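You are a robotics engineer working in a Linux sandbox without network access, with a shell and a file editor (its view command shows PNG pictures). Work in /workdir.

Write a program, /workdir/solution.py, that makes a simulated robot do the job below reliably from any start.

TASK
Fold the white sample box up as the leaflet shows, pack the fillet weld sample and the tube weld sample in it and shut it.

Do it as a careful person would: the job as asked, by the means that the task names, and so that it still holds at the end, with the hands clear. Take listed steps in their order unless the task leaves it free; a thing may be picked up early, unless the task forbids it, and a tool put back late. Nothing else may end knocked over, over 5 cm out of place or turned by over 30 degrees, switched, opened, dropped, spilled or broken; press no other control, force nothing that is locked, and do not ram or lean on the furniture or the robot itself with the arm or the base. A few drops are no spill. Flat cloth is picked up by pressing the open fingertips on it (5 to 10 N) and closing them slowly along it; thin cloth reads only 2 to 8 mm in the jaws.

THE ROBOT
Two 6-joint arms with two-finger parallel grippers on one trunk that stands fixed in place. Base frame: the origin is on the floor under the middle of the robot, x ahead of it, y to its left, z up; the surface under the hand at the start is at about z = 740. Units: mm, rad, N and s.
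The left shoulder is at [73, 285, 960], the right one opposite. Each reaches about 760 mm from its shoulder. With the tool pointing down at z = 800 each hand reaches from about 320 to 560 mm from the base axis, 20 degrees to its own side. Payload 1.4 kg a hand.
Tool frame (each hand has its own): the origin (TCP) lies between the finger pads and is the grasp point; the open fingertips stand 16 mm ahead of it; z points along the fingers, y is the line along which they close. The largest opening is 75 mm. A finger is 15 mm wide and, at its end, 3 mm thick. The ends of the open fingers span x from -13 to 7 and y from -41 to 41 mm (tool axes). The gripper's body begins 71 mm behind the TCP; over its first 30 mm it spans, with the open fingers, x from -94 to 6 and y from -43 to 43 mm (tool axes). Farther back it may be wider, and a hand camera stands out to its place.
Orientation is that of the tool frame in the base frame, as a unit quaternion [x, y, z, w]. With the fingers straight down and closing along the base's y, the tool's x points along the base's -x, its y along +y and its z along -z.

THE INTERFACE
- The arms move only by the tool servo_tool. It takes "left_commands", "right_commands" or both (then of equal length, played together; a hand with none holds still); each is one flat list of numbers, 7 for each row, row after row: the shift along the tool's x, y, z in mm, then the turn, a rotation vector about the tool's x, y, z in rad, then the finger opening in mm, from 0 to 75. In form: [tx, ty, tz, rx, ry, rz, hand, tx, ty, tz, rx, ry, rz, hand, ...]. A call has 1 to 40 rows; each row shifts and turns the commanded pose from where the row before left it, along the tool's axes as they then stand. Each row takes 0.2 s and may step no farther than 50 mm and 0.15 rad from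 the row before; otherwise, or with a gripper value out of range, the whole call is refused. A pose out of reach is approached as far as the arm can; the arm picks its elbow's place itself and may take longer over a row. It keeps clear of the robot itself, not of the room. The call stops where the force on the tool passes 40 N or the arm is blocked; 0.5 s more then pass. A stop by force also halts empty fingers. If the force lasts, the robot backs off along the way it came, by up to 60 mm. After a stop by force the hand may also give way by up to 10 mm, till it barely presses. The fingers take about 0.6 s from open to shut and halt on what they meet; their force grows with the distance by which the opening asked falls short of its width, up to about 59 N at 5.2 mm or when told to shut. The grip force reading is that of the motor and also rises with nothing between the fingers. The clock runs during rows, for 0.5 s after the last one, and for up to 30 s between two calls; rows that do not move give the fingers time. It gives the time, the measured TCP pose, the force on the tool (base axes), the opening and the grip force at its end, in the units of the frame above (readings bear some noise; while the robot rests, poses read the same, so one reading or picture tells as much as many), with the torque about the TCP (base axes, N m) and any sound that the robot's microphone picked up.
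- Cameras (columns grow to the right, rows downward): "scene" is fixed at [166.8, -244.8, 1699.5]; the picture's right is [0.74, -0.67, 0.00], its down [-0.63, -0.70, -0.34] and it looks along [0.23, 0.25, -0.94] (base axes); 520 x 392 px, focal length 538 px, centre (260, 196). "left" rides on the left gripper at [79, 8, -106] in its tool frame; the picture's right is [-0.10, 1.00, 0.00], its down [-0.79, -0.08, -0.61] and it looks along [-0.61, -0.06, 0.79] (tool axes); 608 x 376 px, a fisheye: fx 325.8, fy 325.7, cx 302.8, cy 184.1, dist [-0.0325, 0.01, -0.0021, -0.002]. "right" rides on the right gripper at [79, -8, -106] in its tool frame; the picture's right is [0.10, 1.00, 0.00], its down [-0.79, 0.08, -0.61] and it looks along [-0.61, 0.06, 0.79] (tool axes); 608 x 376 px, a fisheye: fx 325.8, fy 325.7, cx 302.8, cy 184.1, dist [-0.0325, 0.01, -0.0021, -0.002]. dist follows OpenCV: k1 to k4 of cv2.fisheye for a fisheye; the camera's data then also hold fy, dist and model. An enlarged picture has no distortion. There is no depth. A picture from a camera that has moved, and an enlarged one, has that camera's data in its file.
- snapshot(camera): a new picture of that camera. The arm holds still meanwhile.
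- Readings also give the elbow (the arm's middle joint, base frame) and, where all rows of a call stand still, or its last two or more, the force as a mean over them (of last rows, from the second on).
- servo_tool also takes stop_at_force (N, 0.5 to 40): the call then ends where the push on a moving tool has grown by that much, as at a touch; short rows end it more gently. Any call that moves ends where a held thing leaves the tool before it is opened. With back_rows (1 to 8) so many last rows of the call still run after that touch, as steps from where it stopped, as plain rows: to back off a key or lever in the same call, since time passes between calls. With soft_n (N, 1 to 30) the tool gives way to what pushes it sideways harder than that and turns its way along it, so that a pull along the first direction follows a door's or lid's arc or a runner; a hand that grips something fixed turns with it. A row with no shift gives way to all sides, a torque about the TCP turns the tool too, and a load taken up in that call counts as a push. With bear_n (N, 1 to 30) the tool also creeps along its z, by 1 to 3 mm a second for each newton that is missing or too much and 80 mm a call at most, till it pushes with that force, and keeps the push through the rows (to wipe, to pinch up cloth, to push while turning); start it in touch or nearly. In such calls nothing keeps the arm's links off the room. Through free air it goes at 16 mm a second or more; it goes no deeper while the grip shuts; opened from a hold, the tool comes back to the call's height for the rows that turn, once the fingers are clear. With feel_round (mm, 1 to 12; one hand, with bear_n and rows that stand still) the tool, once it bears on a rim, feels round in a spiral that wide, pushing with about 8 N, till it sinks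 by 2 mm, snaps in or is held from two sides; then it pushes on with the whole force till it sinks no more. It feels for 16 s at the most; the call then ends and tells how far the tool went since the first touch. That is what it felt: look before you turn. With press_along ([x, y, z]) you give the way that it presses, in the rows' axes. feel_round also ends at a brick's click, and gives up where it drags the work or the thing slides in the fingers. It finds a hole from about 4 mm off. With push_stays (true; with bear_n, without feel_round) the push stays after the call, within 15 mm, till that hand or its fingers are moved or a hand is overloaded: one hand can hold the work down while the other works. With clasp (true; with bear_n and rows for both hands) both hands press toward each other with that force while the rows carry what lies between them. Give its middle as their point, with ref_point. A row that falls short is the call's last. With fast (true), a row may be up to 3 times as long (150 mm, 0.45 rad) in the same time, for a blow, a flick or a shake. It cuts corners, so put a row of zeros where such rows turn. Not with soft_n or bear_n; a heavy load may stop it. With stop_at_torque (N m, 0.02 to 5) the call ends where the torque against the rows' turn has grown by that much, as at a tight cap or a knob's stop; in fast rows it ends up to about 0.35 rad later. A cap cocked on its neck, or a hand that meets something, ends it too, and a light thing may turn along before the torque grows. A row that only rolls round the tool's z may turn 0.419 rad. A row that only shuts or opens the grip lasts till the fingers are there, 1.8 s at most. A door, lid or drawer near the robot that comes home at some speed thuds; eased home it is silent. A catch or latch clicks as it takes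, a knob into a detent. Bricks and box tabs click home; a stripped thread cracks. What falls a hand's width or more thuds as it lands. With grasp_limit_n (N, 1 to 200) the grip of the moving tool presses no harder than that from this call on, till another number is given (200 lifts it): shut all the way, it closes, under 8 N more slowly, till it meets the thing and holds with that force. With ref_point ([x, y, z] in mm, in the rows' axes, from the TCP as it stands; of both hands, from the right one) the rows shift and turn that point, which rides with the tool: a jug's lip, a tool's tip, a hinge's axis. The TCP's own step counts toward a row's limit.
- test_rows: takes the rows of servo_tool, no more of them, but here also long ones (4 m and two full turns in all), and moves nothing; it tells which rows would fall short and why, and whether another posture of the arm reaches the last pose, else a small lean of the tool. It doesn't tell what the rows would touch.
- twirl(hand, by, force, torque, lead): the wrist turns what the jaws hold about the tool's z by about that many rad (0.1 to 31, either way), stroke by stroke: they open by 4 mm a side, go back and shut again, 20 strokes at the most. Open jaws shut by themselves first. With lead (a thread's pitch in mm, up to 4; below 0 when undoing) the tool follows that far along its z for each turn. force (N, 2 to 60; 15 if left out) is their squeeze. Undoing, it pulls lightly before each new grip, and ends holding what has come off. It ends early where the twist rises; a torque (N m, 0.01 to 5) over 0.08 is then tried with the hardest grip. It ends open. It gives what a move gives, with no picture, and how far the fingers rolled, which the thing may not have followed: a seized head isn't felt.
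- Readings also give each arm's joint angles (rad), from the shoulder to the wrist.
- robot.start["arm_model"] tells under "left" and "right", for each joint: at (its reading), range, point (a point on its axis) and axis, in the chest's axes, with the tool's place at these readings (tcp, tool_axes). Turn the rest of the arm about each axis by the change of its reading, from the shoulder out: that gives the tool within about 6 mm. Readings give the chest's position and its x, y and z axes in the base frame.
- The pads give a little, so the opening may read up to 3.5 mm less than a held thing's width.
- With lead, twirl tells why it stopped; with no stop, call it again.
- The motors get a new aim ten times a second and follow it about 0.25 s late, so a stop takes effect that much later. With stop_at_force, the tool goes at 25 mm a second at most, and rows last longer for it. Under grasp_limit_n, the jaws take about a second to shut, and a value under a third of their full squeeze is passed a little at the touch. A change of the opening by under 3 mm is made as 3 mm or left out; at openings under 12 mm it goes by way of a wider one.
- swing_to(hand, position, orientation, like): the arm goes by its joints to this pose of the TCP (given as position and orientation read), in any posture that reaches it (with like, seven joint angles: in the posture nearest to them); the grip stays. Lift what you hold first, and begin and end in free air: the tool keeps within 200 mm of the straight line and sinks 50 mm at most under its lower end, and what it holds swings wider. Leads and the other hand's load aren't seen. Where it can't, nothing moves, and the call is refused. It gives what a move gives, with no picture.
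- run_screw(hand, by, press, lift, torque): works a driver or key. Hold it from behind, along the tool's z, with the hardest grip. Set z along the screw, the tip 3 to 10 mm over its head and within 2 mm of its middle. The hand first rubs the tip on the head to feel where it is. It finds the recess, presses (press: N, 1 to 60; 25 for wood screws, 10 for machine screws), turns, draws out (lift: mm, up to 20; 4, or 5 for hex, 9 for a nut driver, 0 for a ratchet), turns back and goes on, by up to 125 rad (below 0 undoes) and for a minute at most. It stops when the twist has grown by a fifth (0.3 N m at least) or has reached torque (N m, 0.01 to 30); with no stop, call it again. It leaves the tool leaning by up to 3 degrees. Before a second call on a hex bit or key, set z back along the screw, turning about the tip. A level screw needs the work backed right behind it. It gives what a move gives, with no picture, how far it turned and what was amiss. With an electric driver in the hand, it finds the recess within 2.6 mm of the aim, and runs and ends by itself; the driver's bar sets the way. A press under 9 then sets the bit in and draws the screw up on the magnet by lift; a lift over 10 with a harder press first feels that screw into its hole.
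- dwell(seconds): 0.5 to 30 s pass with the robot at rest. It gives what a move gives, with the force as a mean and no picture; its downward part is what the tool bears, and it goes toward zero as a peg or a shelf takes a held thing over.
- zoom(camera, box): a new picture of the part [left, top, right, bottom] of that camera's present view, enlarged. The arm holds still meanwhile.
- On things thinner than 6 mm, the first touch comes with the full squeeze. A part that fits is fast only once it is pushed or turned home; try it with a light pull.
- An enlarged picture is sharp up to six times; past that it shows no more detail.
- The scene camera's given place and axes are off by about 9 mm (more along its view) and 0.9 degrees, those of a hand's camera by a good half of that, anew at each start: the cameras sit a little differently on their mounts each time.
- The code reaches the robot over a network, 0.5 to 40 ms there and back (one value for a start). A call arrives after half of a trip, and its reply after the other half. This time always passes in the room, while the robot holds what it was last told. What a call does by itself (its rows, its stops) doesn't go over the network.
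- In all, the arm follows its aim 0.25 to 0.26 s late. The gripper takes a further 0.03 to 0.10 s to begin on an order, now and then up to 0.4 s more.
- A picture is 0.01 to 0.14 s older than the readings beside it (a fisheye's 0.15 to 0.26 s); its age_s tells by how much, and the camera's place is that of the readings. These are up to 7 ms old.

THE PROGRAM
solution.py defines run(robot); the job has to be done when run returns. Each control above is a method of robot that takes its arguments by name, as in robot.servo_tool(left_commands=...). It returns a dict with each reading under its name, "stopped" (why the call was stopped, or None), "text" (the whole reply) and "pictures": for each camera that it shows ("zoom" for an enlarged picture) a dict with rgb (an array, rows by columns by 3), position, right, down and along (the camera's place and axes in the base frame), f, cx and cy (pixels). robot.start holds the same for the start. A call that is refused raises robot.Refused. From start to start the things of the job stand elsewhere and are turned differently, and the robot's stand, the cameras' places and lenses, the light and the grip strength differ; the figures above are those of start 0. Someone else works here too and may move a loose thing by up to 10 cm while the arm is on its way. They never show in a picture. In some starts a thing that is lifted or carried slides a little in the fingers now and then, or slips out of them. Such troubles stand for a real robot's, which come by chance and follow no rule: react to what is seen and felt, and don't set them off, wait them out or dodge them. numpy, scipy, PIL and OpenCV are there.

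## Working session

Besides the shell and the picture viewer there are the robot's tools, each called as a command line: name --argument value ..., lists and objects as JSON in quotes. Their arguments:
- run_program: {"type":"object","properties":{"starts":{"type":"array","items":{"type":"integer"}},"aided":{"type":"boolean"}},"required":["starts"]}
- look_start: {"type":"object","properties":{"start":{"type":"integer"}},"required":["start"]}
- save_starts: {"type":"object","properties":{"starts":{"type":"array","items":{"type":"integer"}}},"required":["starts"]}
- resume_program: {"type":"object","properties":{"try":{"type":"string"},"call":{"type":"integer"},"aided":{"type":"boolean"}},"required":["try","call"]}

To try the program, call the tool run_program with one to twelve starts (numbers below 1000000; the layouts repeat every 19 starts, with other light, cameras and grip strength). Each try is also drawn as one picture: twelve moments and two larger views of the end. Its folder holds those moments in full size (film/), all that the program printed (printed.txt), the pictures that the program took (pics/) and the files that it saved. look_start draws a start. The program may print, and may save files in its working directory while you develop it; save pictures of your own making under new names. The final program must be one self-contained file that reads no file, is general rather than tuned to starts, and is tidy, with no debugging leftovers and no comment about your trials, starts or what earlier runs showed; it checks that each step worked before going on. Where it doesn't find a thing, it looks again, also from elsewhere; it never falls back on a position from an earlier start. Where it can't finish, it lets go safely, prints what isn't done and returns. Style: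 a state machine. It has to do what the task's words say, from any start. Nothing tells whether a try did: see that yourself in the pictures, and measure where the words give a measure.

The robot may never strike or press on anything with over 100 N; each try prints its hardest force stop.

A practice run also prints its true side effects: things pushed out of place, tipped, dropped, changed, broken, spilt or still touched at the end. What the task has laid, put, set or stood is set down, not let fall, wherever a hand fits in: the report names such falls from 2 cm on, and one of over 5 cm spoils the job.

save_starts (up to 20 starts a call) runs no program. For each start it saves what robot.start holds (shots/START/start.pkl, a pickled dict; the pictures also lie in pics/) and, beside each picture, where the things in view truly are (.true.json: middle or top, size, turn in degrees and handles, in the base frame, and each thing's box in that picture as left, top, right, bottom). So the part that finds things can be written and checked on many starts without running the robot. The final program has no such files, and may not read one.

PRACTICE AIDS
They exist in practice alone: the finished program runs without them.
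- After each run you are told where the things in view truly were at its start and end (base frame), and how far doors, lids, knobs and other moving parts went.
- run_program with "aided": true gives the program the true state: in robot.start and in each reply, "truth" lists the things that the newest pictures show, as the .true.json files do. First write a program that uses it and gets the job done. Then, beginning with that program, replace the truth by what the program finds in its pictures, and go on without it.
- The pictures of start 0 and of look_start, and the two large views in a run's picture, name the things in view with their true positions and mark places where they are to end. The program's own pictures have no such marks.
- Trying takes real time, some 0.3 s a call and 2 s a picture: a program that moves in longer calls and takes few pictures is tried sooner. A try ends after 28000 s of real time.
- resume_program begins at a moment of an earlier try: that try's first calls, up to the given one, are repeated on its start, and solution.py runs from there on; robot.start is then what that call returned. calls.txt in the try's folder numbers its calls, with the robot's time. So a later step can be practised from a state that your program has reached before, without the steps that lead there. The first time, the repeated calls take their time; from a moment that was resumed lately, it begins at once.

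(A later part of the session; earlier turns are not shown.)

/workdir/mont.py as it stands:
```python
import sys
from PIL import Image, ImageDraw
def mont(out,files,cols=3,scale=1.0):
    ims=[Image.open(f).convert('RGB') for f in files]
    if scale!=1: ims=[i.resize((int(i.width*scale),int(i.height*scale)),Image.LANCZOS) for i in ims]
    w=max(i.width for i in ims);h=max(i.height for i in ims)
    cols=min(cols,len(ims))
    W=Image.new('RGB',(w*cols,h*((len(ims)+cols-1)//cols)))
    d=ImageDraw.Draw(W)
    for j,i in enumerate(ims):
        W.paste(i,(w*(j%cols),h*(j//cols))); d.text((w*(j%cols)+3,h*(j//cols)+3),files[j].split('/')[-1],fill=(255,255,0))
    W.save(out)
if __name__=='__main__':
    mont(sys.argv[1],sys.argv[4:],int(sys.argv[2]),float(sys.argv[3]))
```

```bash
cd /workdir && ls && wc -l src/*.py && cat mk.sh last.sh
```

```text
exp1.py
exp2.py
exp3.py
exp4.py
exp5.py
exp6.py
exp7.py
exp8.py
fake.py
geo.py
last.sh
mk.sh
mont.py
pics
rect.py
rect2.py
runs
shots
solution.py
src
start0
t1.py
t10.py
t11.py
t12.py
t13.py
t14.py
t15.py
t2.py
t3.py
t4.py
t5.py
t6.py
t7.py
t8.py
t9.py
tmp
top.py
viz.py
  126 src/a_base.py
  160 src/b_rig.py
   88 src/c_model.py
  179 src/d_fit.py
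  121 src/dev.py
  243 src/e_world.py
  111 src/f_plan.py
  223 src/g_crew.py
  156 src/h_strokes.py
 1407 total
#!/bin/bash
cd /workdir; cat src/[a-y]_*.py src/dev.py "$@" > solution.py; python3 -c "import ast;ast.parse(open('solution.py').read())"
#!/bin/bash
# usage: last.sh [grep pattern for pics] [cols] [scale] [n last]
cd /workdir; R=$(ls -d runs/*|tail -1); cat $R/log.txt | cut -c1-${W:-260}; tail -5 $R/printed.txt
[ -n "$1" ] && python3 mont.py tmp/a.png ${2:-3} ${3:-0.85} $(ls $R/pics/*.png | grep -E "$1" | tail -${4:-9})
```

```bash
cd /workdir && cat src/a_base.py src/b_rig.py src/c_model.py
```

```text
import copy
import itertools
import math
import numpy as np
import cv2
from scipy.spatial.transform import Rotation

UP = np.array([0.0, 0.0, 1.0])


def unit(v):
    v = np.asarray(v, float)
    return v / np.linalg.norm(v)


def dot(a, b):
    return np.sum(a * b, -1)


def cross(a, b):
    a, b = np.asarray(a, float), np.asarray(b, float)
    return a[..., [1, 2, 0]] * b[..., [2, 0, 1]] - a[..., [2, 0, 1]] * b[..., [1, 2, 0]]


def level(azimuth):
    return np.stack([np.cos(azimuth), np.sin(azimuth), 0.0 * azimuth], -1)


def tipped(out, angle):
    """Straight up, tipped toward out by an angle."""
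    angle = np.asarray(angle)[..., None]
    return out * np.sin(angle) + UP * np.cos(angle)


def rot(vec):
    return cv2.Rodrigues(np.asarray(vec, float))[0]


def about(axis, degrees):
    return rot(np.asarray(axis, float) * math.radians(degrees))


def rotvec(R):
    return Rotation.from_matrix(R).as_rotvec()


def pose(R=None, p=(0, 0, 0)):
    T = np.eye(4)
    if R is not None:
        T[:3, :3] = R
    T[:3, 3] = p
    return T


def inv(T):
    return pose(T[:3, :3].T, -T[:3, :3].T @ T[:3, 3])


def apply(T, P):
    return np.asarray(P, float) @ T[:3, :3].T + T[:3, 3]


def aim(along, closing):
    """Tool orientation with the fingers along one direction, closing along the other."""
    z = unit(along)
    y = unit(np.asarray(closing, float) - z * np.dot(closing, z))
    return np.column_stack([cross(y, z), y, z])


def blend(A, B, s):
    turn = rotvec(A[:3, :3].T @ B[:3, :3])
    return pose(A[:3, :3] @ rot(s * turn), A[:3, 3] + s * (B[:3, 3] - A[:3, 3]))


def wrap(a):
    return (a + math.pi) % (2 * math.pi) - math.pi


SIDE = {'left': 1.0, 'right': -1.0}
JOINT_LOW = np.array([-2.583, -1.536, 0.035, -1.536, 0.035, -2.059])
JOINT_HIGH = np.array([3.019, 2.059, 3.054, 1.536, 3.107, 2.059])
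ROOT = np.array([60.0, 300.0, 960.0])
SHOULDER, UPPER_ARM, FOREARM, FOREARM_BEND, WRIST, HAND, CRANK = 20.0, 264.0, 252.25, 0.2402, 74.0, 166.35, 44.1


def joints_for(hand, T):
    """The six joint angles for tool poses, and how many mm of stretch the arm has left."""
    s, x, z = SIDE[hand], T[..., :3, 0], T[..., :3, 2]
    knuckle = T[..., :3, 3] - HAND * z - CRANK * x - ROOT * [1, s, 1]
    azimuth = np.arctan2(knuckle[..., 1], knuckle[..., 0])
    out, across = level(azimuth), level(azimuth + math.pi / 2)
    pitch = np.arctan2(dot(z, out), z[..., 2]) % (2 * math.pi)
    r = dot(knuckle, out) - SHOULDER - WRIST * np.sin(pitch)
    h = knuckle[..., 2] - WRIST * np.cos(pitch)
    d = np.hypot(r, h)
    bend = np.arccos(np.clip((d * d - UPPER_ARM ** 2 - FOREARM ** 2) / (2 * UPPER_ARM * FOREARM), -1, 1))
    shoulder = np.arctan2(r, h) - np.arctan2(FOREARM * np.sin(bend), UPPER_ARM + FOREARM * np.cos(bend))
    elbow = bend + FOREARM_BEND
    ahead = tipped(out, pitch + math.pi / 2)
    roll = np.arctan2(dot(x, cross(z, ahead)), dot(x, ahead))
    yaw = math.pi / 2 + s * np.arcsin(np.clip(dot(z, across), -1, 1))
    return np.stack([-s * azimuth, shoulder, elbow, pitch - shoulder - elbow, yaw, -s * roll], -1), UPPER_ARM + FOREARM - d


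def arm_at(hand, q):
    """For joint angles: the tool's pose, points on the six joint axes, and their directions."""
    s = SIDE[hand]
    out, across = level(-s * q[..., 0]), level(math.pi / 2 - s * q[..., 0])
    root = ROOT * [1, s, 1] + 0 * out
    shoulder = root + SHOULDER * out
    elbow = shoulder + UPPER_ARM * tipped(out, q[..., 1])
    wrist = elbow + FOREARM * tipped(out, q[..., 1] + q[..., 2] - FOREARM_BEND)
    pitch = q[..., 1:4].sum(-1)
    link, ahead = tipped(out, pitch), tipped(out, pitch + math.pi / 2)
    knuckle = wrist + WRIST * link
    z = link * np.sin(q[..., 4:5]) - s * across * np.cos(q[..., 4:5])
    x = ahead * np.cos(q[..., 5:]) - s * cross(z, ahead) * np.sin(q[..., 5:])
    T = np.zeros(q.shape[:-1] + (4, 4))
    T[..., :3, :] = np.stack([x, cross(z, x), z, knuckle + HAND * z + CRANK * x], -1)
    T[..., 3, 3] = 1
    return (T, np.stack([root, shoulder, elbow, wrist, knuckle, knuckle], -2),
            np.stack([-s * UP + 0 * out, across, across, across, -s * ahead, -s * z], -2))


def joint_axes(hand, T):
    return arm_at(hand, joints_for(hand, T)[0])[1:]


HANDS = ('left', 'right')
# How far each joint comes to rest behind its command, going down and going up.
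LAG_LOW = np.radians([-0.22, -0.75, -0.75, -0.15, -0.25, -0.45])
LAG_HIGH = np.radians([0.22, 0.75, 0.30, 0.45, 0.25, 0.45])
LAG_GAIN = 4.0
STIFFNESS = np.array([80.0, 80.0, 80.0, 10.0, 10.0, 10.0]) * 1000  # N mm / rad
TIP = np.array([-1.5, 0.0, 16.5])
NO_PUSH = np.zeros(3)


class Trouble(Exception):
    """A step cannot be done as planned."""


class Way:
    """A stop on a hand's way: tool pose, finger opening, the force to put on the world, and mm a row to get there."""

    def __init__(self, T, opening=None, push=NO_PUSH, pace=30.0):
        self.T, self.opening, self.push, self.pace = T, opening, np.asarray(push, float), pace


def turned_about(point, vec):
    R = rot(vec)
    return pose(R, point - R @ point)


def tip_jacobian(hand, q):
    T, points, axes = arm_at(hand, q)
    tip = T[..., :3, :3] @ TIP + T[..., :3, 3]
    return cross(axes, tip[..., None, :] - points)


def loaded(hand, q, push):
    """The joint command that makes the fingertips push with a force while the joints stand at q."""
    return q + dot(tip_jacobian(hand, q), push[..., None, :]) / STIFFNESS


def spare_turn(q):
    """How far the joints are from their ends, in half degrees, which weigh like mm of clearance."""
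    return 2 * np.degrees(np.minimum(q - JOINT_LOW, JOINT_HIGH - q)).min(-1)


def spare_reach(hand, T):
    q, stretch = joints_for(hand, T)
    return np.minimum(2 * stretch, spare_turn(q))


class Rig:
    """The two arms, driven by absolute poses in terms of their readings, with the joints' friction led."""

    def __init__(self, robot):
        self.robot = robot
        self.at, self.force, self.torque, self.width, self.squeeze, self.joints = {}, {}, {}, {}, {}, {}
        self.read(robot.start)
        self.goal = {h: self.at[h].copy() for h in HANDS}
        self.cmd = {h: self.at[h].copy() for h in HANDS}
        self.lead = {h: np.zeros(6) for h in HANDS}
        self.trim = {h: np.zeros(6) for h in HANDS}
        self.push = {h: NO_PUSH for h in HANDS}
        self.opening = {h: float(self.width[h]) for h in HANDS}

    def read(self, reply):
        self.reply = reply
        for h in HANDS:
            if h + '_position' in reply:
                self.at[h] = pose(Rotation.from_quat(reply[h + '_orientation']).as_matrix(), reply[h + '_position'])
                self.force[h] = np.array(reply[h + '_force'], float)
                self.torque[h] = np.array(reply[h + '_torque'], float)
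                self.width[h] = reply[h + '_width']
                self.squeeze[h] = reply[h + '_gripper_force']
                self.joints[h] = np.delete(reply[h + '_joint angles'], 2)

    def row(self, hand, way):
        q = joints_for(hand, way.T)[0]
        change = wrap(q - joints_for(hand, self.goal[hand])[0])
        self.lead[hand] = np.clip(self.lead[hand] + LAG_GAIN * change, LAG_LOW, LAG_HIGH)
        self.trim[hand] = self.trim[hand] * math.exp(-np.abs(change).max() / 0.5)
        step = inv(self.cmd[hand]) @ arm_at(hand, loaded(hand, q, way.push) + self.lead[hand] + self.trim[hand])[0]
        shift, turn = step[:3, 3], rotvec(step[:3, :3])
        shift = shift * min(1.0, 49.5 / max(np.linalg.norm(shift), 1e-9))
        turn = turn * min(1.0, 0.149 / max(np.linalg.norm(turn), 1e-9))
        self.cmd[hand] = self.cmd[hand] @ pose(rot(turn), shift)
        self.goal[hand], self.opening[hand], self.push[hand] = way.T.copy(), way.opening, way.push
        return [float(v) for v in (*shift, *turn, min(75.0, max(0.0, way.opening)))]

    def play(self, tracks, rest=1, **options):
        """Plays rows given as {hand: [Way, ...]}; returns why it stopped, or None."""
        for h, track in tracks.items():
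            if min(spare_reach(h, way.T) for way in track) < 2:
                raise Trouble(f'the {h} hand cannot reach')
        count = max(len(t) for t in tracks.values()) + rest
        for first in range(0, count, 40):
            span = range(first, min(first + 40, count))
            commands = {h + '_commands': [v for i in span for v in self.row(h, track[min(i, len(track) - 1)])]
                        for h, track in tracks.items()}
            self.read(self.robot.servo_tool(**commands, **options))
            short = [h for h in tracks if f'{h} hand out of reach' in self.reply['text']]
            for h in HANDS if self.reply['stopped'] else short:
                self.lose_track(h)
            if self.reply['stopped'] or short:
                return self.reply['stopped'] or 'out of reach'
        return None

    def lose_track(self, hand):
        """The robot has put its own command in place of ours: start again from the readings."""
        self.goal[hand], self.push[hand], self.trim[hand] = self.at[hand].copy(), NO_PUSH, np.zeros(6)
        self.cmd[hand] = arm_at(hand, joints_for(hand, self.at[hand])[0] + self.lead[hand])[0]

    def track(self, hand, ways):
        """Rows from the last goal through these stops."""
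        rows = []
        last = Way(self.goal[hand], self.opening[hand], self.push[hand])
        for way in ways:
            opening = last.opening if way.opening is None else way.opening
            shift = np.linalg.norm(way.T[:3, 3] - last.T[:3, 3]) + abs(opening - last.opening) / 2
            angle = np.linalg.norm(rotvec(last.T[:3, :3].T @ way.T[:3, :3]))
            n = math.ceil(max(1, shift / way.pace, angle / 0.12, np.linalg.norm(way.push - last.push) / 2.5))
            rows += [Way(blend(last.T, way.T, s), last.opening + s * (opening - last.opening), last.push + s * (way.push - last.push))
                     for s in np.arange(1, n + 1) / n]
            last = rows[-1]
        return rows

    def move(self, hand, *ways, rest=1, **options):
        return self.play({hand: self.track(hand, ways)}, rest, **options)

    def felt(self, hand):
        """The force that the fingertips put on the world, from how far the joints are held off their command."""
        q = joints_for(hand, self.at[hand])[0]
        off = wrap(joints_for(hand, self.cmd[hand])[0] - q) - self.lead[hand]
        doubt = (LAG_HIGH - LAG_LOW) / 2
        return np.linalg.lstsq(tip_jacobian(hand, q) / (STIFFNESS * doubt)[:, None], off / doubt, rcond=None)[0]

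    def miss(self, hand):
        return self.goal[hand][:3, 3] - self.at[hand][:3, 3]

    def settle(self, hand, within=1.0, tries=3):
        """In free air, takes out what friction has left between the goal and the readings."""
        for _ in range(tries):
            goal, miss = self.goal[hand], np.linalg.norm(self.miss(hand))
            if miss > 6 or np.linalg.norm(rotvec(goal[:3, :3].T @ self.at[hand][:3, :3])) > 0.03:
                self.lose_track(hand)
                self.move(hand, Way(goal))
                continue
            if miss < within:
                break
            error = wrap(joints_for(hand, self.goal[hand])[0] - joints_for(hand, self.at[hand])[0])
            lead = np.clip(self.lead[hand] + LAG_GAIN * error, LAG_LOW, LAG_HIGH)
            self.trim[hand] = self.trim[hand] + 0.8 * error * (np.abs(lead - self.lead[hand]) < np.abs(error))
            self.lead[hand] = lead
            self.move(hand, Way(self.goal[hand]))

    def snap(self, camera):
        self.reply = self.robot.snapshot(camera=camera)
        return self.reply['pictures'][camera]

    def zoom(self, camera, box):
        self.reply = self.robot.zoom(camera=camera, box=[int(v) for v in box])
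        return self.reply['pictures']['zoom']


TABLE = 740.0
CARD = 3.0


def mirrored(points):
    return [(-x, y) for x, y in points]


def flipped(points):
    return [(x, -y) for x, y in points]


def whole(half):
    return half + mirrored(half)[::-1]


SIDE_SHAPE = [(76.5, -78.2), (135.0, -78.2), (135.0, 78.2), (76.5, 78.2)]
EAR_SHAPE = [(79.7, 78.2), (132.7, 78.2), (132.7, 118.0), (122.5, 137.4), (79.7, 137.4)]
WING_SHAPE = [(72.0, 145.2), (82.0, 147.2), (92.0, 153.7), (102.0, 165.0), (112.0, 180.0), (122.3, 200.0), (122.3, 266.0), (72.0, 285.5)]
# name: (parent, a point of the crease, its axis, the outline on the flat blank)
PANELS = {
    'base': (None, None, None, whole([(76.5, -81.5), (76.5, 81.5)])),
    'side+': ('base', (76.5, 0), (0, -1), SIDE_SHAPE),
    'side-': ('base', (-76.5, 0), (0, 1), mirrored(SIDE_SHAPE)),
    'back ear+': ('side+', (0, 78.2), (1, 0), EAR_SHAPE),
    'back ear-': ('side-', (0, 78.2), (1, 0), mirrored(EAR_SHAPE)),
    'front ear+': ('side+', (0, -78.2), (-1, 0), flipped(EAR_SHAPE)),
    'front ear-': ('side-', (0, -78.2), (-1, 0), flipped(mirrored(EAR_SHAPE))),
    'front': ('base', (0, -81.5), (-1, 0), whole([(78.0, -139.8), (78.0, -81.5)])),
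    'top': ('front', (0, -139.8), (-1, 0), whole([(74.0, -146.5), (74.0, -139.8)])),
    'inner': ('top', (0, -146.5), (-1, 0), whole([(71.0, -202.0), (74.0, -146.5)])),
    'back': ('base', (0, 81.5), (1, 0), whole([(76.5, 81.5), (76.5, 139.8)])),
    'lid': ('back', (0, 139.8), (1, 0), whole([(72.0, 139.8), (72.0, 293.0)])),
    'wing+': ('lid', (72.0, 0), (0, -1), WING_SHAPE),
    'wing-': ('lid', (-72.0, 0), (0, 1), mirrored(WING_SHAPE)),
    'flap': ('lid', (0, 293.0), (1, 0), whole([(67.0, 293.0), (55.5, 341.5)])),
}


def panel_poses(angles):
    """Where each panel of the flat blank (mid-plane at z = 0) lies in the box frame, for crease angles in degrees."""
    poses = {}
    for name, (parent, point, axis, _) in PANELS.items():
        if parent is None:
            poses[name] = pose(p=(0, 0, CARD / 2))
        else:
            R = rot(np.array([*axis, 0.0]) * math.radians(angles.get(name, 0.0)))
            p = np.array([*point, 0.0])
            poses[name] = poses[parent] @ pose(R, p - R @ p)
    return poses


class Camera:
    """A picture with its lens."""

    def __init__(self, picture):
        self.rgb = np.asarray(picture['rgb'])
        axes = np.column_stack([picture['right'], picture['down'], picture['along']])
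        u, _, vt = np.linalg.svd(axes)
        self.T = pose(u @ vt, picture['position'])
        self.f = np.array([picture['f'], picture.get('fy', picture['f'])], float)
        self.centre = np.array([picture['cx'], picture['cy']], float) - 0.5
        self.dist = np.asarray(picture['dist'], float) if picture.get('model') == 'fisheye' else None
        self.size = np.array(self.rgb.shape[1::-1])

    def pixels(self, P):
        """Pixels of points given in the camera's frame."""
        if self.dist is None:
            return self.centre + self.f * P[..., :2] / np.maximum(P[..., 2:], 1e-3)
        r = np.maximum(np.hypot(P[..., 0], P[..., 1]), 1e-9)
        t = np.minimum(np.arctan2(r, P[..., 2]), 1.4)
        k, s = self.dist, t * t
        return self.centre + self.f * P[..., :2] * (t * (1 + s * (k[0] + s * (k[1] + s * (k[2] + s * k[3])))) / r)[..., None]

    def rays(self, uv):
        """Unit rays, in the camera's frame, through pixels."""
        m = (np.asarray(uv, float) - self.centre) / self.f
        if self.dist is None:
            d = np.concatenate([m, np.ones_like(m[..., :1])], -1)
            return d / np.linalg.norm(d, axis=-1, keepdims=True)
        r = np.maximum(np.linalg.norm(m, axis=-1), 1e-9)
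        t, k = r.copy(), self.dist
        for _ in range(8):
            s = t * t
            t = r / (1 + s * (k[0] + s * (k[1] + s * (k[2] + s * k[3]))))
        return np.concatenate([m * (np.sin(t) / r)[..., None], np.cos(t)[..., None]], -1)
```

```bash
cd /workdir && cat src/d_fit.py src/e_world.py
```

```text
NAMES = list(PANELS)
CREASES = NAMES[1:]
SLOTS = [[(s * 24.0, -77.0), (s * 24.0, -72.4), (s * 60.8, -72.4), (s * 60.8, -77.0)][::s] for s in (1, -1)]
TABS = [(-59.0, -26.0), (26.0, 59.0)]


def anticlockwise(points):
    p = np.array(points, float)
    area = np.sum(p[:, 0] * np.roll(p[:, 1], -1) - p[:, 1] * np.roll(p[:, 0], -1))
    return p if area > 0 else p[::-1]


OUTLINES = [anticlockwise(PANELS[n][3]) for n in NAMES]


def depth_inside(outline, xy):
    """How far points lie inside a convex outline (below zero: outside)."""
    side = np.roll(outline, -1, 0) - outline
    normal = np.column_stack([-side[:, 1], side[:, 0]]) / np.linalg.norm(side, axis=1)[:, None]
    return (xy @ normal.T - np.sum(outline * normal, 1)).min(-1)


def edge_samples(spacing=3.0):
    """Points along the cut edges of the blank: panel, place and outward normal."""
    loops = list(enumerate(OUTLINES)) + [(0, anticlockwise(s)[::-1]) for s in SLOTS]
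    panel, place, normal = [], [], []
    for k, loop in loops:
        for a, b in zip(loop, np.roll(loop, -1, 0)):
            length = np.linalg.norm(b - a)
            count = max(1, int(length / spacing))
            out = np.array([b[1] - a[1], a[0] - b[0]]) / length
            for p in a + np.outer((np.arange(count) + 0.5) / count, b - a):
                if any(depth_inside(o, p + 0.6 * out) > 0 for j, o in enumerate(OUTLINES) if j != k):
                    continue
                if NAMES[k] == 'inner' and out[1] < -0.9 and any(lo < p[0] < hi for lo, hi in TABS):
                    p = p + 2.5 * out
                panel.append(k), place.append(p), normal.append(out)
    return np.array(panel), np.array(place), np.array(normal)


EDGE_PANEL, EDGE_PLACE, EDGE_NORMAL = edge_samples()


def moved_by(crease, name):
    while name is not None and name != crease:
        name = PANELS[name][0]
    return name == crease


MOVED = np.array([[moved_by(c, n) for n in NAMES] for c in CREASES])


def hidden_by_panels(eye, points, own, poses):
    hidden = np.zeros(len(points), bool)
    for k, T in enumerate(poses):
        back = inv(T)
        e, p = apply(back, eye), apply(back, points)
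        crossing = (e[2] * p[:, 2] < 0) & (np.abs(p[:, 2]) > 0.3) & (own != k)
        if crossing.any():
            s = e[2] / (e[2] - p[crossing, 2])
            hit = e[:2] + s[:, None] * (p[crossing, :2] - e[:2])
            hidden[crossing] |= depth_inside(OUTLINES[k], hit) > -1.5
    return hidden


def gripper_hulls(opening):
    """Convex pieces that cover the fingers and the body, in the tool frame."""
    pieces = []
    for s in (1, -1):
        rings = [(16, -13, 7, 3.5), (-8, -24, 7, 9), (-62, -75, 7, 33)]
        corners = [[(x, s * (opening / 2 + y), z) for x in (lo, hi) for y in (0, thick)] for z, lo, hi, thick in rings]
        pieces += [corners[0] + corners[1], corners[1] + corners[2]]
    reach = max(45, opening / 2 + 36)
    pieces.append([(x, y, z) for x in (-94, 7) for y in (-reach, reach) for z in (-64, -100)])
    return [np.array(p, float) for p in pieces]


def arm_hulls(hand, tool, opening):
    """Convex pieces that cover a whole arm, in the base frame."""
    cube = np.array([(x, y, z) for x in (-1, 1) for y in (-1, 1) for z in (-1, 1)], float)
    lens = np.array([85.0, 8.0 * SIDE[hand], -112.0])
    pieces = gripper_hulls(opening) + [cube * (40, 40, 50) + (-CRANK, 0, -140), cube * 18 + lens,
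                                       np.vstack([cube * 7 + lens, cube * 7 + (-10, 0, -125)])]
    points = joint_axes(hand, tool)[0]
    links = [np.vstack([points[i] + cube * r, points[i + 1] + cube * r]) for i, r in ((0, 50), (1, 42), (2, 38), (3, 45))]
    return [apply(tool, p) for p in pieces] + links


def hull_mask(cam, hulls, margin):
    """Pixels covered by convex pieces given in the camera's frame."""
    mask = np.zeros(cam.size[::-1], np.uint8)
    for P in hulls:
        i, j = np.triu_indices(len(P), 1)
        dense = np.concatenate([P[i] + s * (P[j] - P[i]) for s in (0, 0.25, 0.5, 0.75, 1)])
        dense = dense[dense[:, 2] > 5]
        if len(dense) > 2:
            uv = np.clip(cam.pixels(dense), -4000, 4000)
            cv2.fillConvexPoly(mask, cv2.convexHull(np.round(uv).astype(np.int32)), 1)
    return cv2.dilate(mask, np.ones((2 * margin + 1,) * 2, np.uint8)) > 0


def sample(image, uv):
    uv = np.asarray(uv, np.float32)
    flat = uv.reshape(-1, 2)
    pad = -len(flat) % 256
    grid = np.concatenate([flat, np.zeros((pad, 2), np.float32)]).reshape(-1, 256, 2)
    out = cv2.remap(image, grid[..., 0], grid[..., 1], cv2.INTER_LINEAR, borderMode=cv2.BORDER_REPLICATE)
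    return out.reshape(-1, *image.shape[2:])[:len(flat)].reshape(uv.shape[:-1] + image.shape[2:])


class View:
    """A picture made ready for fitting; read is the tool's pose by the readings, for a hand's camera."""

    def __init__(self, name, cam, read=None):
        self.name, self.cam, self.read = name, cam, read
        smooth = cv2.GaussianBlur(cam.rgb.astype(np.float32), (0, 0), 0.8)
        self.white = np.log(smooth[..., 2] + 25.0)
        self.usable = np.zeros(cam.size[::-1], np.float32)
        self.usable[3:-3, 3:-3] = 1


def box_pose(x):
    return pose(rot([0, 0, x[2]]), [x[0], x[1], TABLE])


def project_edges(view, C, state):
    """The visible edge samples in a view: index, pixel, normal in the picture, and Jacobians along that normal."""
    B = box_pose(state)
    frames = panel_poses(dict(zip(CREASES, state[3:])))
    poses = np.array([B @ frames[n] for n in NAMES])
    eye = C[:3, 3]
    height = np.einsum('ki,ki->k', eye - poses[:, :3, 3], poses[:, :3, 2])
    M = poses[EDGE_PANEL]
    local = np.column_stack([EDGE_PLACE, CARD / 2 * np.sign(height)[EDGE_PANEL]])
    P = np.einsum('nij,nj->ni', M[:, :3, :3], local) + M[:, :3, 3]
    Q = (P - eye) @ C[:3, :3]
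    uv = view.cam.pixels(Q)
    index = np.flatnonzero((Q[:, 2] > 10) & (sample(view.usable, uv) > 0.99))
    index = index[~hidden_by_panels(eye, P[index], EDGE_PANEL[index], poses)]
    P, Q, uv, M = P[index], Q[index], uv[index], M[index]
    D = np.stack([view.cam.pixels(Q + 0.1 * C[k, :3]) - uv for k in range(3)], -1) / 0.1
    out = np.einsum('nij,nj->ni', M[:, :3, :2], EDGE_NORMAL[index])
    along = np.einsum('nij,nj->ni', D, cross(M[:, :3, 2], out))
    length = np.linalg.norm(along, axis=1)
    normal = np.column_stack([along[:, 1], -along[:, 0]]) / np.maximum(length, 1e-9)[:, None]
    normal *= np.sign(np.einsum('ni,nij,nj->n', normal, D, out))[:, None]
    g = np.einsum('ni,nij->nj', normal, D)
    J_view = -np.column_stack([g, cross(P - eye, g)])
    J_state = np.zeros((len(P), 3 + len(CREASES)))
    J_state[:, :2] = g[:, :2]
    J_state[:, 2] = cross(P - B[:3, 3], g)[:, 2]
    for c, name in enumerate(CREASES):
        _, point, axis, _ = PANELS[name]
        T = poses[c + 1]
        lever = cross(T[:3, :2] @ axis, P - apply(T, [*point, 0.0]))
        J_state[:, 3 + c] = np.sum(lever * g, 1) * MOVED[c, EDGE_PANEL[index]] * math.pi / 180
    return index, uv, normal, J_view, J_state, np.minimum(1.0, length)


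def edge_profiles(view, uv, normal, reach):
    """The drop in whiteness across each edge sample, for every whole-pixel offset up to reach."""
    offsets = np.arange(-reach - 2, reach + 3)
    line = uv[:, None] + offsets[None, :, None] * normal[:, None]
    white, usable = sample(view.white, line), sample(view.usable, line) > 0.99
    return (white[:, :-2] - white[:, 2:]) * usable[:, :-2] * usable[:, 2:]


def nearest_edges(view, uv, normal, reach):
    drop = edge_profiles(view, uv, normal, reach)
    offsets = np.arange(-reach, reach + 1)
    mid = drop[:, 1:-1]
    peak = (mid >= drop[:, :-2]) & (mid > drop[:, 2:]) & (mid > 0.06)
    merit = peak * np.minimum(mid, 0.2) * np.exp(-0.5 * (offsets / (0.7 * reach)) ** 2)
    best, n = merit.argmax(1), np.arange(len(uv))
    a, b, c = drop[n, best], drop[n, best + 1], drop[n, best + 2]
    shift = offsets[best] + 0.5 * (a - c) / np.minimum(a - 2 * b + c, -1e-6) * (merit[n, best] > 0)
    return shift, np.minimum(1.0, b / 0.15) * (merit[n, best] > 0)


# The filter's state: the box, its creases, the scene camera's error and, for each arm, its errors.
BOX, ANGLES, SCENE = slice(0, 3), slice(3, 17), slice(17, 23)
ARM = {'left': 23, 'right': 51}
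OFFSET, SAG, FOOT, MOUNT, PLAY = 0, 6, 10, 16, 22
ARM_SIGMA = np.array([0.02, 0.02, 0.02, 0.04, 0.03, 0.03] + [0.002, 0.002, 0.015, 0.01] + [4.0] * 3 + [0.012] * 3
                     + [3.5] * 3 + [0.006] * 3 + [0.0035, 0.003, 0.003, 0.009, 0.006, 0.006])
SCENE_SIGMA = np.array([8.0, 8.0, 12.0, 0.012, 0.012, 0.012])
TIP_CORNER = np.array([6.0, 38.8, 16.0])
SETTLE = (14, 10, 7, 5, 4, 3, 3)


def skew(v):
    return np.array([[0, -v[2], v[1]], [v[2], 0, -v[0]], [-v[1], v[0], 0]])


def joint_slip(hand, q, x, play):
    """How far the joints truly stand from their readings, and the weight's torque on the four that it bends."""
    e = x[ARM[hand]:ARM[hand] + len(ARM_SIGMA)]
    T, points, axes = arm_at(hand, q)
    p = np.moveaxis(points, -2, 0)
    masses = (((p[1] + p[2]) / 2, 1.4, 1), ((p[2] + p[3]) / 2, 1.0, 2), (p[4], 0.6, 3), (p[4] + 66 * T[..., :3, 2], 0.8, 5))
    load = np.stack([sum(-9.81e-3 * m * dot(cross(c - p[j], UP), axes[..., j, :]) for c, m, last in masses if last >= j)
                     for j in range(1, 5)], -1)
    slip = e[OFFSET:SAG] + play * e[PLAY:] + 0 * q
    slip[..., 1:5] += e[SAG:FOOT] * load
    return slip, load


def foot_error(hand, x):
    e = x[ARM[hand] + FOOT:ARM[hand] + MOUNT]
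    return pose(p=e[:3]) @ turned_about(ROOT * [1, SIDE[hand], 1], e[3:])


def arm_truth(hand, read, x, play=1.0):
    """The true tool pose for a read one, and how a point riding on the tool moves with the arm's errors."""
    q = joints_for(hand, read)[0]
    slip, load = joint_slip(hand, q, x, play)
    points, axes = arm_at(hand, q)[1:]

    def jacobian(at):
        J = np.zeros((6, len(ARM_SIGMA)))
        J[:, OFFSET:SAG] = np.vstack([cross(axes, at - points).T, axes.T])
        J[:, SAG:FOOT] = J[:, 1:5] * load
        J[:, FOOT:MOUNT] = np.eye(6)
        J[:3, FOOT + 3:MOUNT] = -skew(at - points[0])
        J[:, PLAY:] = J[:, OFFSET:SAG] * play
        return J

    return foot_error(hand, x) @ arm_at(hand, q + slip)[0], jacobian


class Belief:
    """A mean and a covariance, with how well they explained the last pictures."""

    def __init__(self, x, P):
        self.x, self.P = x.copy(), P.copy()
        self.seen, self.matched = np.zeros(len(NAMES)), np.zeros(len(NAMES))
        self.share = self.score = 0.0

    def loosen(self, index, sigma, value=None):
        """Adds doubt to one entry; with a value, starts it afresh."""
        if value is not None:
            self.x[index] = value
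            self.P[index, :] = self.P[:, index] = 0
        self.P[index, index] += sigma ** 2

    def panel_share(self, name):
        k = NAMES.index(name)
        return self.matched[k] / max(self.seen[k], 1.0)


class World:
    """What is known of the box and of the robot's own errors, kept up from pictures."""

    def __init__(self, rig):
        self.rig = rig
        sigma = np.concatenate([[200.0, 200.0, 1.0], np.full(14, 0.3), SCENE_SIGMA, ARM_SIGMA, ARM_SIGMA])
        self.belief = Belief(np.zeros(len(sigma)), np.diag(sigma ** 2))
        self.mount = {h: pose(aim([-0.6095, -0.0598 * SIDE[h], 0.7906], [-0.787, -0.0767 * SIDE[h], -0.6124]),
                              [79.4, 7.8 * SIDE[h], -106.3]) for h in HANDS}
        self.last_look = {h: rig.at[h].copy() for h in HANDS}
        self.clutter = np.zeros((0, 3))

    @property
    def box(self):
        return box_pose(self.belief.x)

    @property
    def angles(self):
        return dict(zip(CREASES, self.belief.x[ANGLES]))

    def expect(self, crease, value, sigma):
        self.belief.loosen(3 + CREASES.index(crease), sigma, value)

    def nudged(self, mm, degrees):
        """The box may have moved by about this much."""
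        for index, sigma in enumerate((mm, mm, math.radians(degrees))):
            self.belief.loosen(index, sigma)

    def kept_play(self, hand, read):
        step = inv(self.last_look[hand]) @ read
        return 0.8 * math.exp(-np.linalg.norm(step[:3, 3]) / 150 - np.linalg.norm(rotvec(step[:3, :3])) / 0.6)

    def tool(self, hand, read=None):
        read = self.rig.at[hand] if read is None else read
        return arm_truth(hand, read, self.belief.x, self.kept_play(hand, read))[0]

    def joints(self, hand, T, play=0.0):
        """The joint readings at which the tool truly stands at T, and the arm's stretch left."""
        true, stretch = joints_for(hand, inv(foot_error(hand, self.belief.x)) @ T)
        q = true - joint_slip(hand, true, self.belief.x, play)[0]
        return true - joint_slip(hand, q, self.belief.x, play)[0], stretch

    def reading_for(self, hand, T):
        """The pose that the readings show when the tool truly stands at T."""
        rough = arm_at(hand, self.joints(hand, T)[0])[0]
        return arm_at(hand, self.joints(hand, T, self.kept_play(hand, rough))[0])[0]

    def camera(self, view, x):
        """The true place of a view's camera, and its twist by the state."""
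        J = np.zeros((6, len(x)))
        if view.read is None:
            J[:, SCENE] = np.eye(6)
            e, T = x[SCENE], view.cam.T
            return pose(rot(e[3:]) @ T[:3, :3], T[:3, 3] + e[:3]), J
        first = ARM[view.name]
        tool, jacobian = arm_truth(view.name, view.read, x)
        C = tool @ self.true_mount(view.name, x)
        J[:, first:first + len(ARM_SIGMA)] = jacobian(C[:3, 3])
        J[:3, first + MOUNT:first + MOUNT + 3] = J[3:, first + MOUNT + 3:first + PLAY] = tool[:3, :3]
        return C, J

    def true_mount(self, hand, x):
        e, M = x[ARM[hand] + MOUNT:ARM[hand] + PLAY], self.mount[hand]
        return pose(rot(e[3:]) @ M[:3, :3], M[:3, 3] + e[:3])

    def view(self, name, picture):
        """Prepares a picture: notes the hand's pose and blanks out what the robot hides."""
        cam, b = Camera(picture), self.belief
        view = View(name, cam, None if name == 'scene' else cam.T @ inv(self.mount[name]))
        if view.read is not None:
            kept = self.kept_play(name, view.read)
            part = slice(ARM[name] + PLAY, ARM[name] + len(ARM_SIGMA))
            b.x[part] *= kept
            b.P[part, :] *= kept
            b.P[:, part] *= kept
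            b.P[part, part] += (1 - kept ** 2) * np.diag(ARM_SIGMA[PLAY:] ** 2)
            self.last_look[name] = view.read
        back = inv(self.camera(view, b.x)[0])
        for h in HANDS:
            if h == name:
                hulls = [apply(inv(self.true_mount(h, b.x)), p) for p in gripper_hulls(self.rig.width[h])]
            else:
                hulls = [apply(back, p) for p in arm_hulls(h, self.tool(h), self.rig.width[h])]
            view.usable[hull_mask(cam, hulls, 4)] = 0
        return view

    def fit(self, views, prior, start=None, reaches=SETTLE):
        """The belief after laying the model's edges on those in the views."""
        x = (prior.x if start is None else start).copy()
        root = np.linalg.cholesky(prior.P + 1e-12 * np.eye(len(x)))
        information = np.eye(len(x))
        for reach in reaches:
            rows = []
            for view in views:
                C, twist = self.camera(view, x)
                index, uv, normal, J_view, J_state, density = project_edges(view, C, x[:17])
                if len(index):
                    shift, strength = nearest_edges(view, uv, normal, reach)
                    J = J_view @ twist
                    J[:, :17] += J_state
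                    rows.append((J @ root, shift, strength * density))
            if not rows:
                break
            J, shift, weight = (np.concatenate(part) for part in zip(*rows))
            pull = np.linalg.solve(root, prior.x - x)
            step = np.zeros(len(x))
            for width in (0.6 * reach, 0.4 * reach, 0.25 * reach):
                w = weight / (1 + ((shift - J @ step) / width) ** 2) ** 2 / (2.0 + 0.3 * reach * reach)
                information = np.eye(len(x)) + (J.T * w) @ J
                step = np.linalg.solve(information, pull + J.T @ (w * shift))
            x += root @ step
        result = Belief(x, root @ np.linalg.solve(information, root.T))
        result.P = (result.P + result.P.T) / 2
        for view in views:
            index, uv, normal, _, _, density = project_edges(view, self.camera(view, x)[0], x[:17])
            if len(index):
                shift, strength = nearest_edges(view, uv, normal, 3)
                hit = density * strength * np.exp(-0.5 * (shift / 1.2) ** 2)
                result.seen += np.bincount(EDGE_PANEL[index], density, len(NAMES))
                result.matched += np.bincount(EDGE_PANEL[index], hit, len(NAMES))
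        result.share = result.matched.sum() / max(result.seen.sum(), 1.0)
        surprise = np.sum(np.linalg.solve(root, x - prior.x) ** 2)
        result.score = result.matched.sum() - 0.3 * result.seen.sum() - 0.5 * surprise
        return result

    def see_fingertips(self, hand, picture):
        """Finds how the hand's camera sits from where the open fingertips show; True if both did."""
        cam, b = Camera(picture), self.belief
        corners = np.array([TIP_CORNER * [1, s, 1] + [0, s * (self.rig.width[hand] - 75) / 2, 0] for s in (1, -1)])

        def shown(x):
            return cam.pixels(apply(inv(self.true_mount(hand, x)), corners))

        found = [fingertip(cam.rgb, uv) for uv in shown(b.x)]
        if any(tip is None for tip in found):
            return False
        J = np.zeros((4, len(b.x)))
        for k in range(ARM[hand] + MOUNT, ARM[hand] + PLAY):
            step = 1e-3 * np.eye(len(b.x))[k]
            J[:, k] = (shown(b.x + step) - shown(b.x)).ravel() / 1e-3
        miss = (np.array(found) - shown(b.x)).ravel()
        S = J @ b.P @ J.T + 0.6 ** 2 * np.eye(4)
        if miss @ np.linalg.solve(S, miss) > 25:
            return False
        gain = b.P @ J.T @ np.linalg.inv(S)
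        b.x += gain @ miss
        b.P -= gain @ S @ gain.T
        return True


def fingertip(rgb, near, reach=30):
    """The point of the dark finger that rises into the window round near, or None."""
    left, top = int(near[0]) - reach, int(near[1]) - reach
    zoom = 4
    grey = cv2.resize(rgb[top:top + 2 * reach + 20, left:left + 2 * reach, 0].astype(np.float32), None,
                      fx=zoom, fy=zoom, interpolation=cv2.INTER_CUBIC)
    dark, light = np.percentile(grey[-20 * zoom:], 15), np.median(grey[:reach * zoom])
    if light < 1.6 * dark + 15:
        return None
    count, labels, stats, _ = cv2.connectedComponentsWithStats((grey < (dark + light) / 2).astype(np.uint8))
    rising = [k for k in range(1, count) if stats[k, 1] + stats[k, 3] == len(grey) and stats[k, 1] > 2 * zoom]
    if not rising:
        return None
    k = max(rising, key=lambda k: stats[k, 4])
    row = stats[k, 1]
    widths = [np.sum(labels[min(row + d * zoom, len(grey) - 1)] == k) / zoom for d in (2, 12)]
    if not (3 < widths[0] < 12 and 9 < widths[1] < 24):
        return None
    column = np.flatnonzero(labels[row + zoom] == k).mean()
    return np.array([left + (column + 0.5) / zoom - 0.5, top + row / zoom - 0.5])
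```

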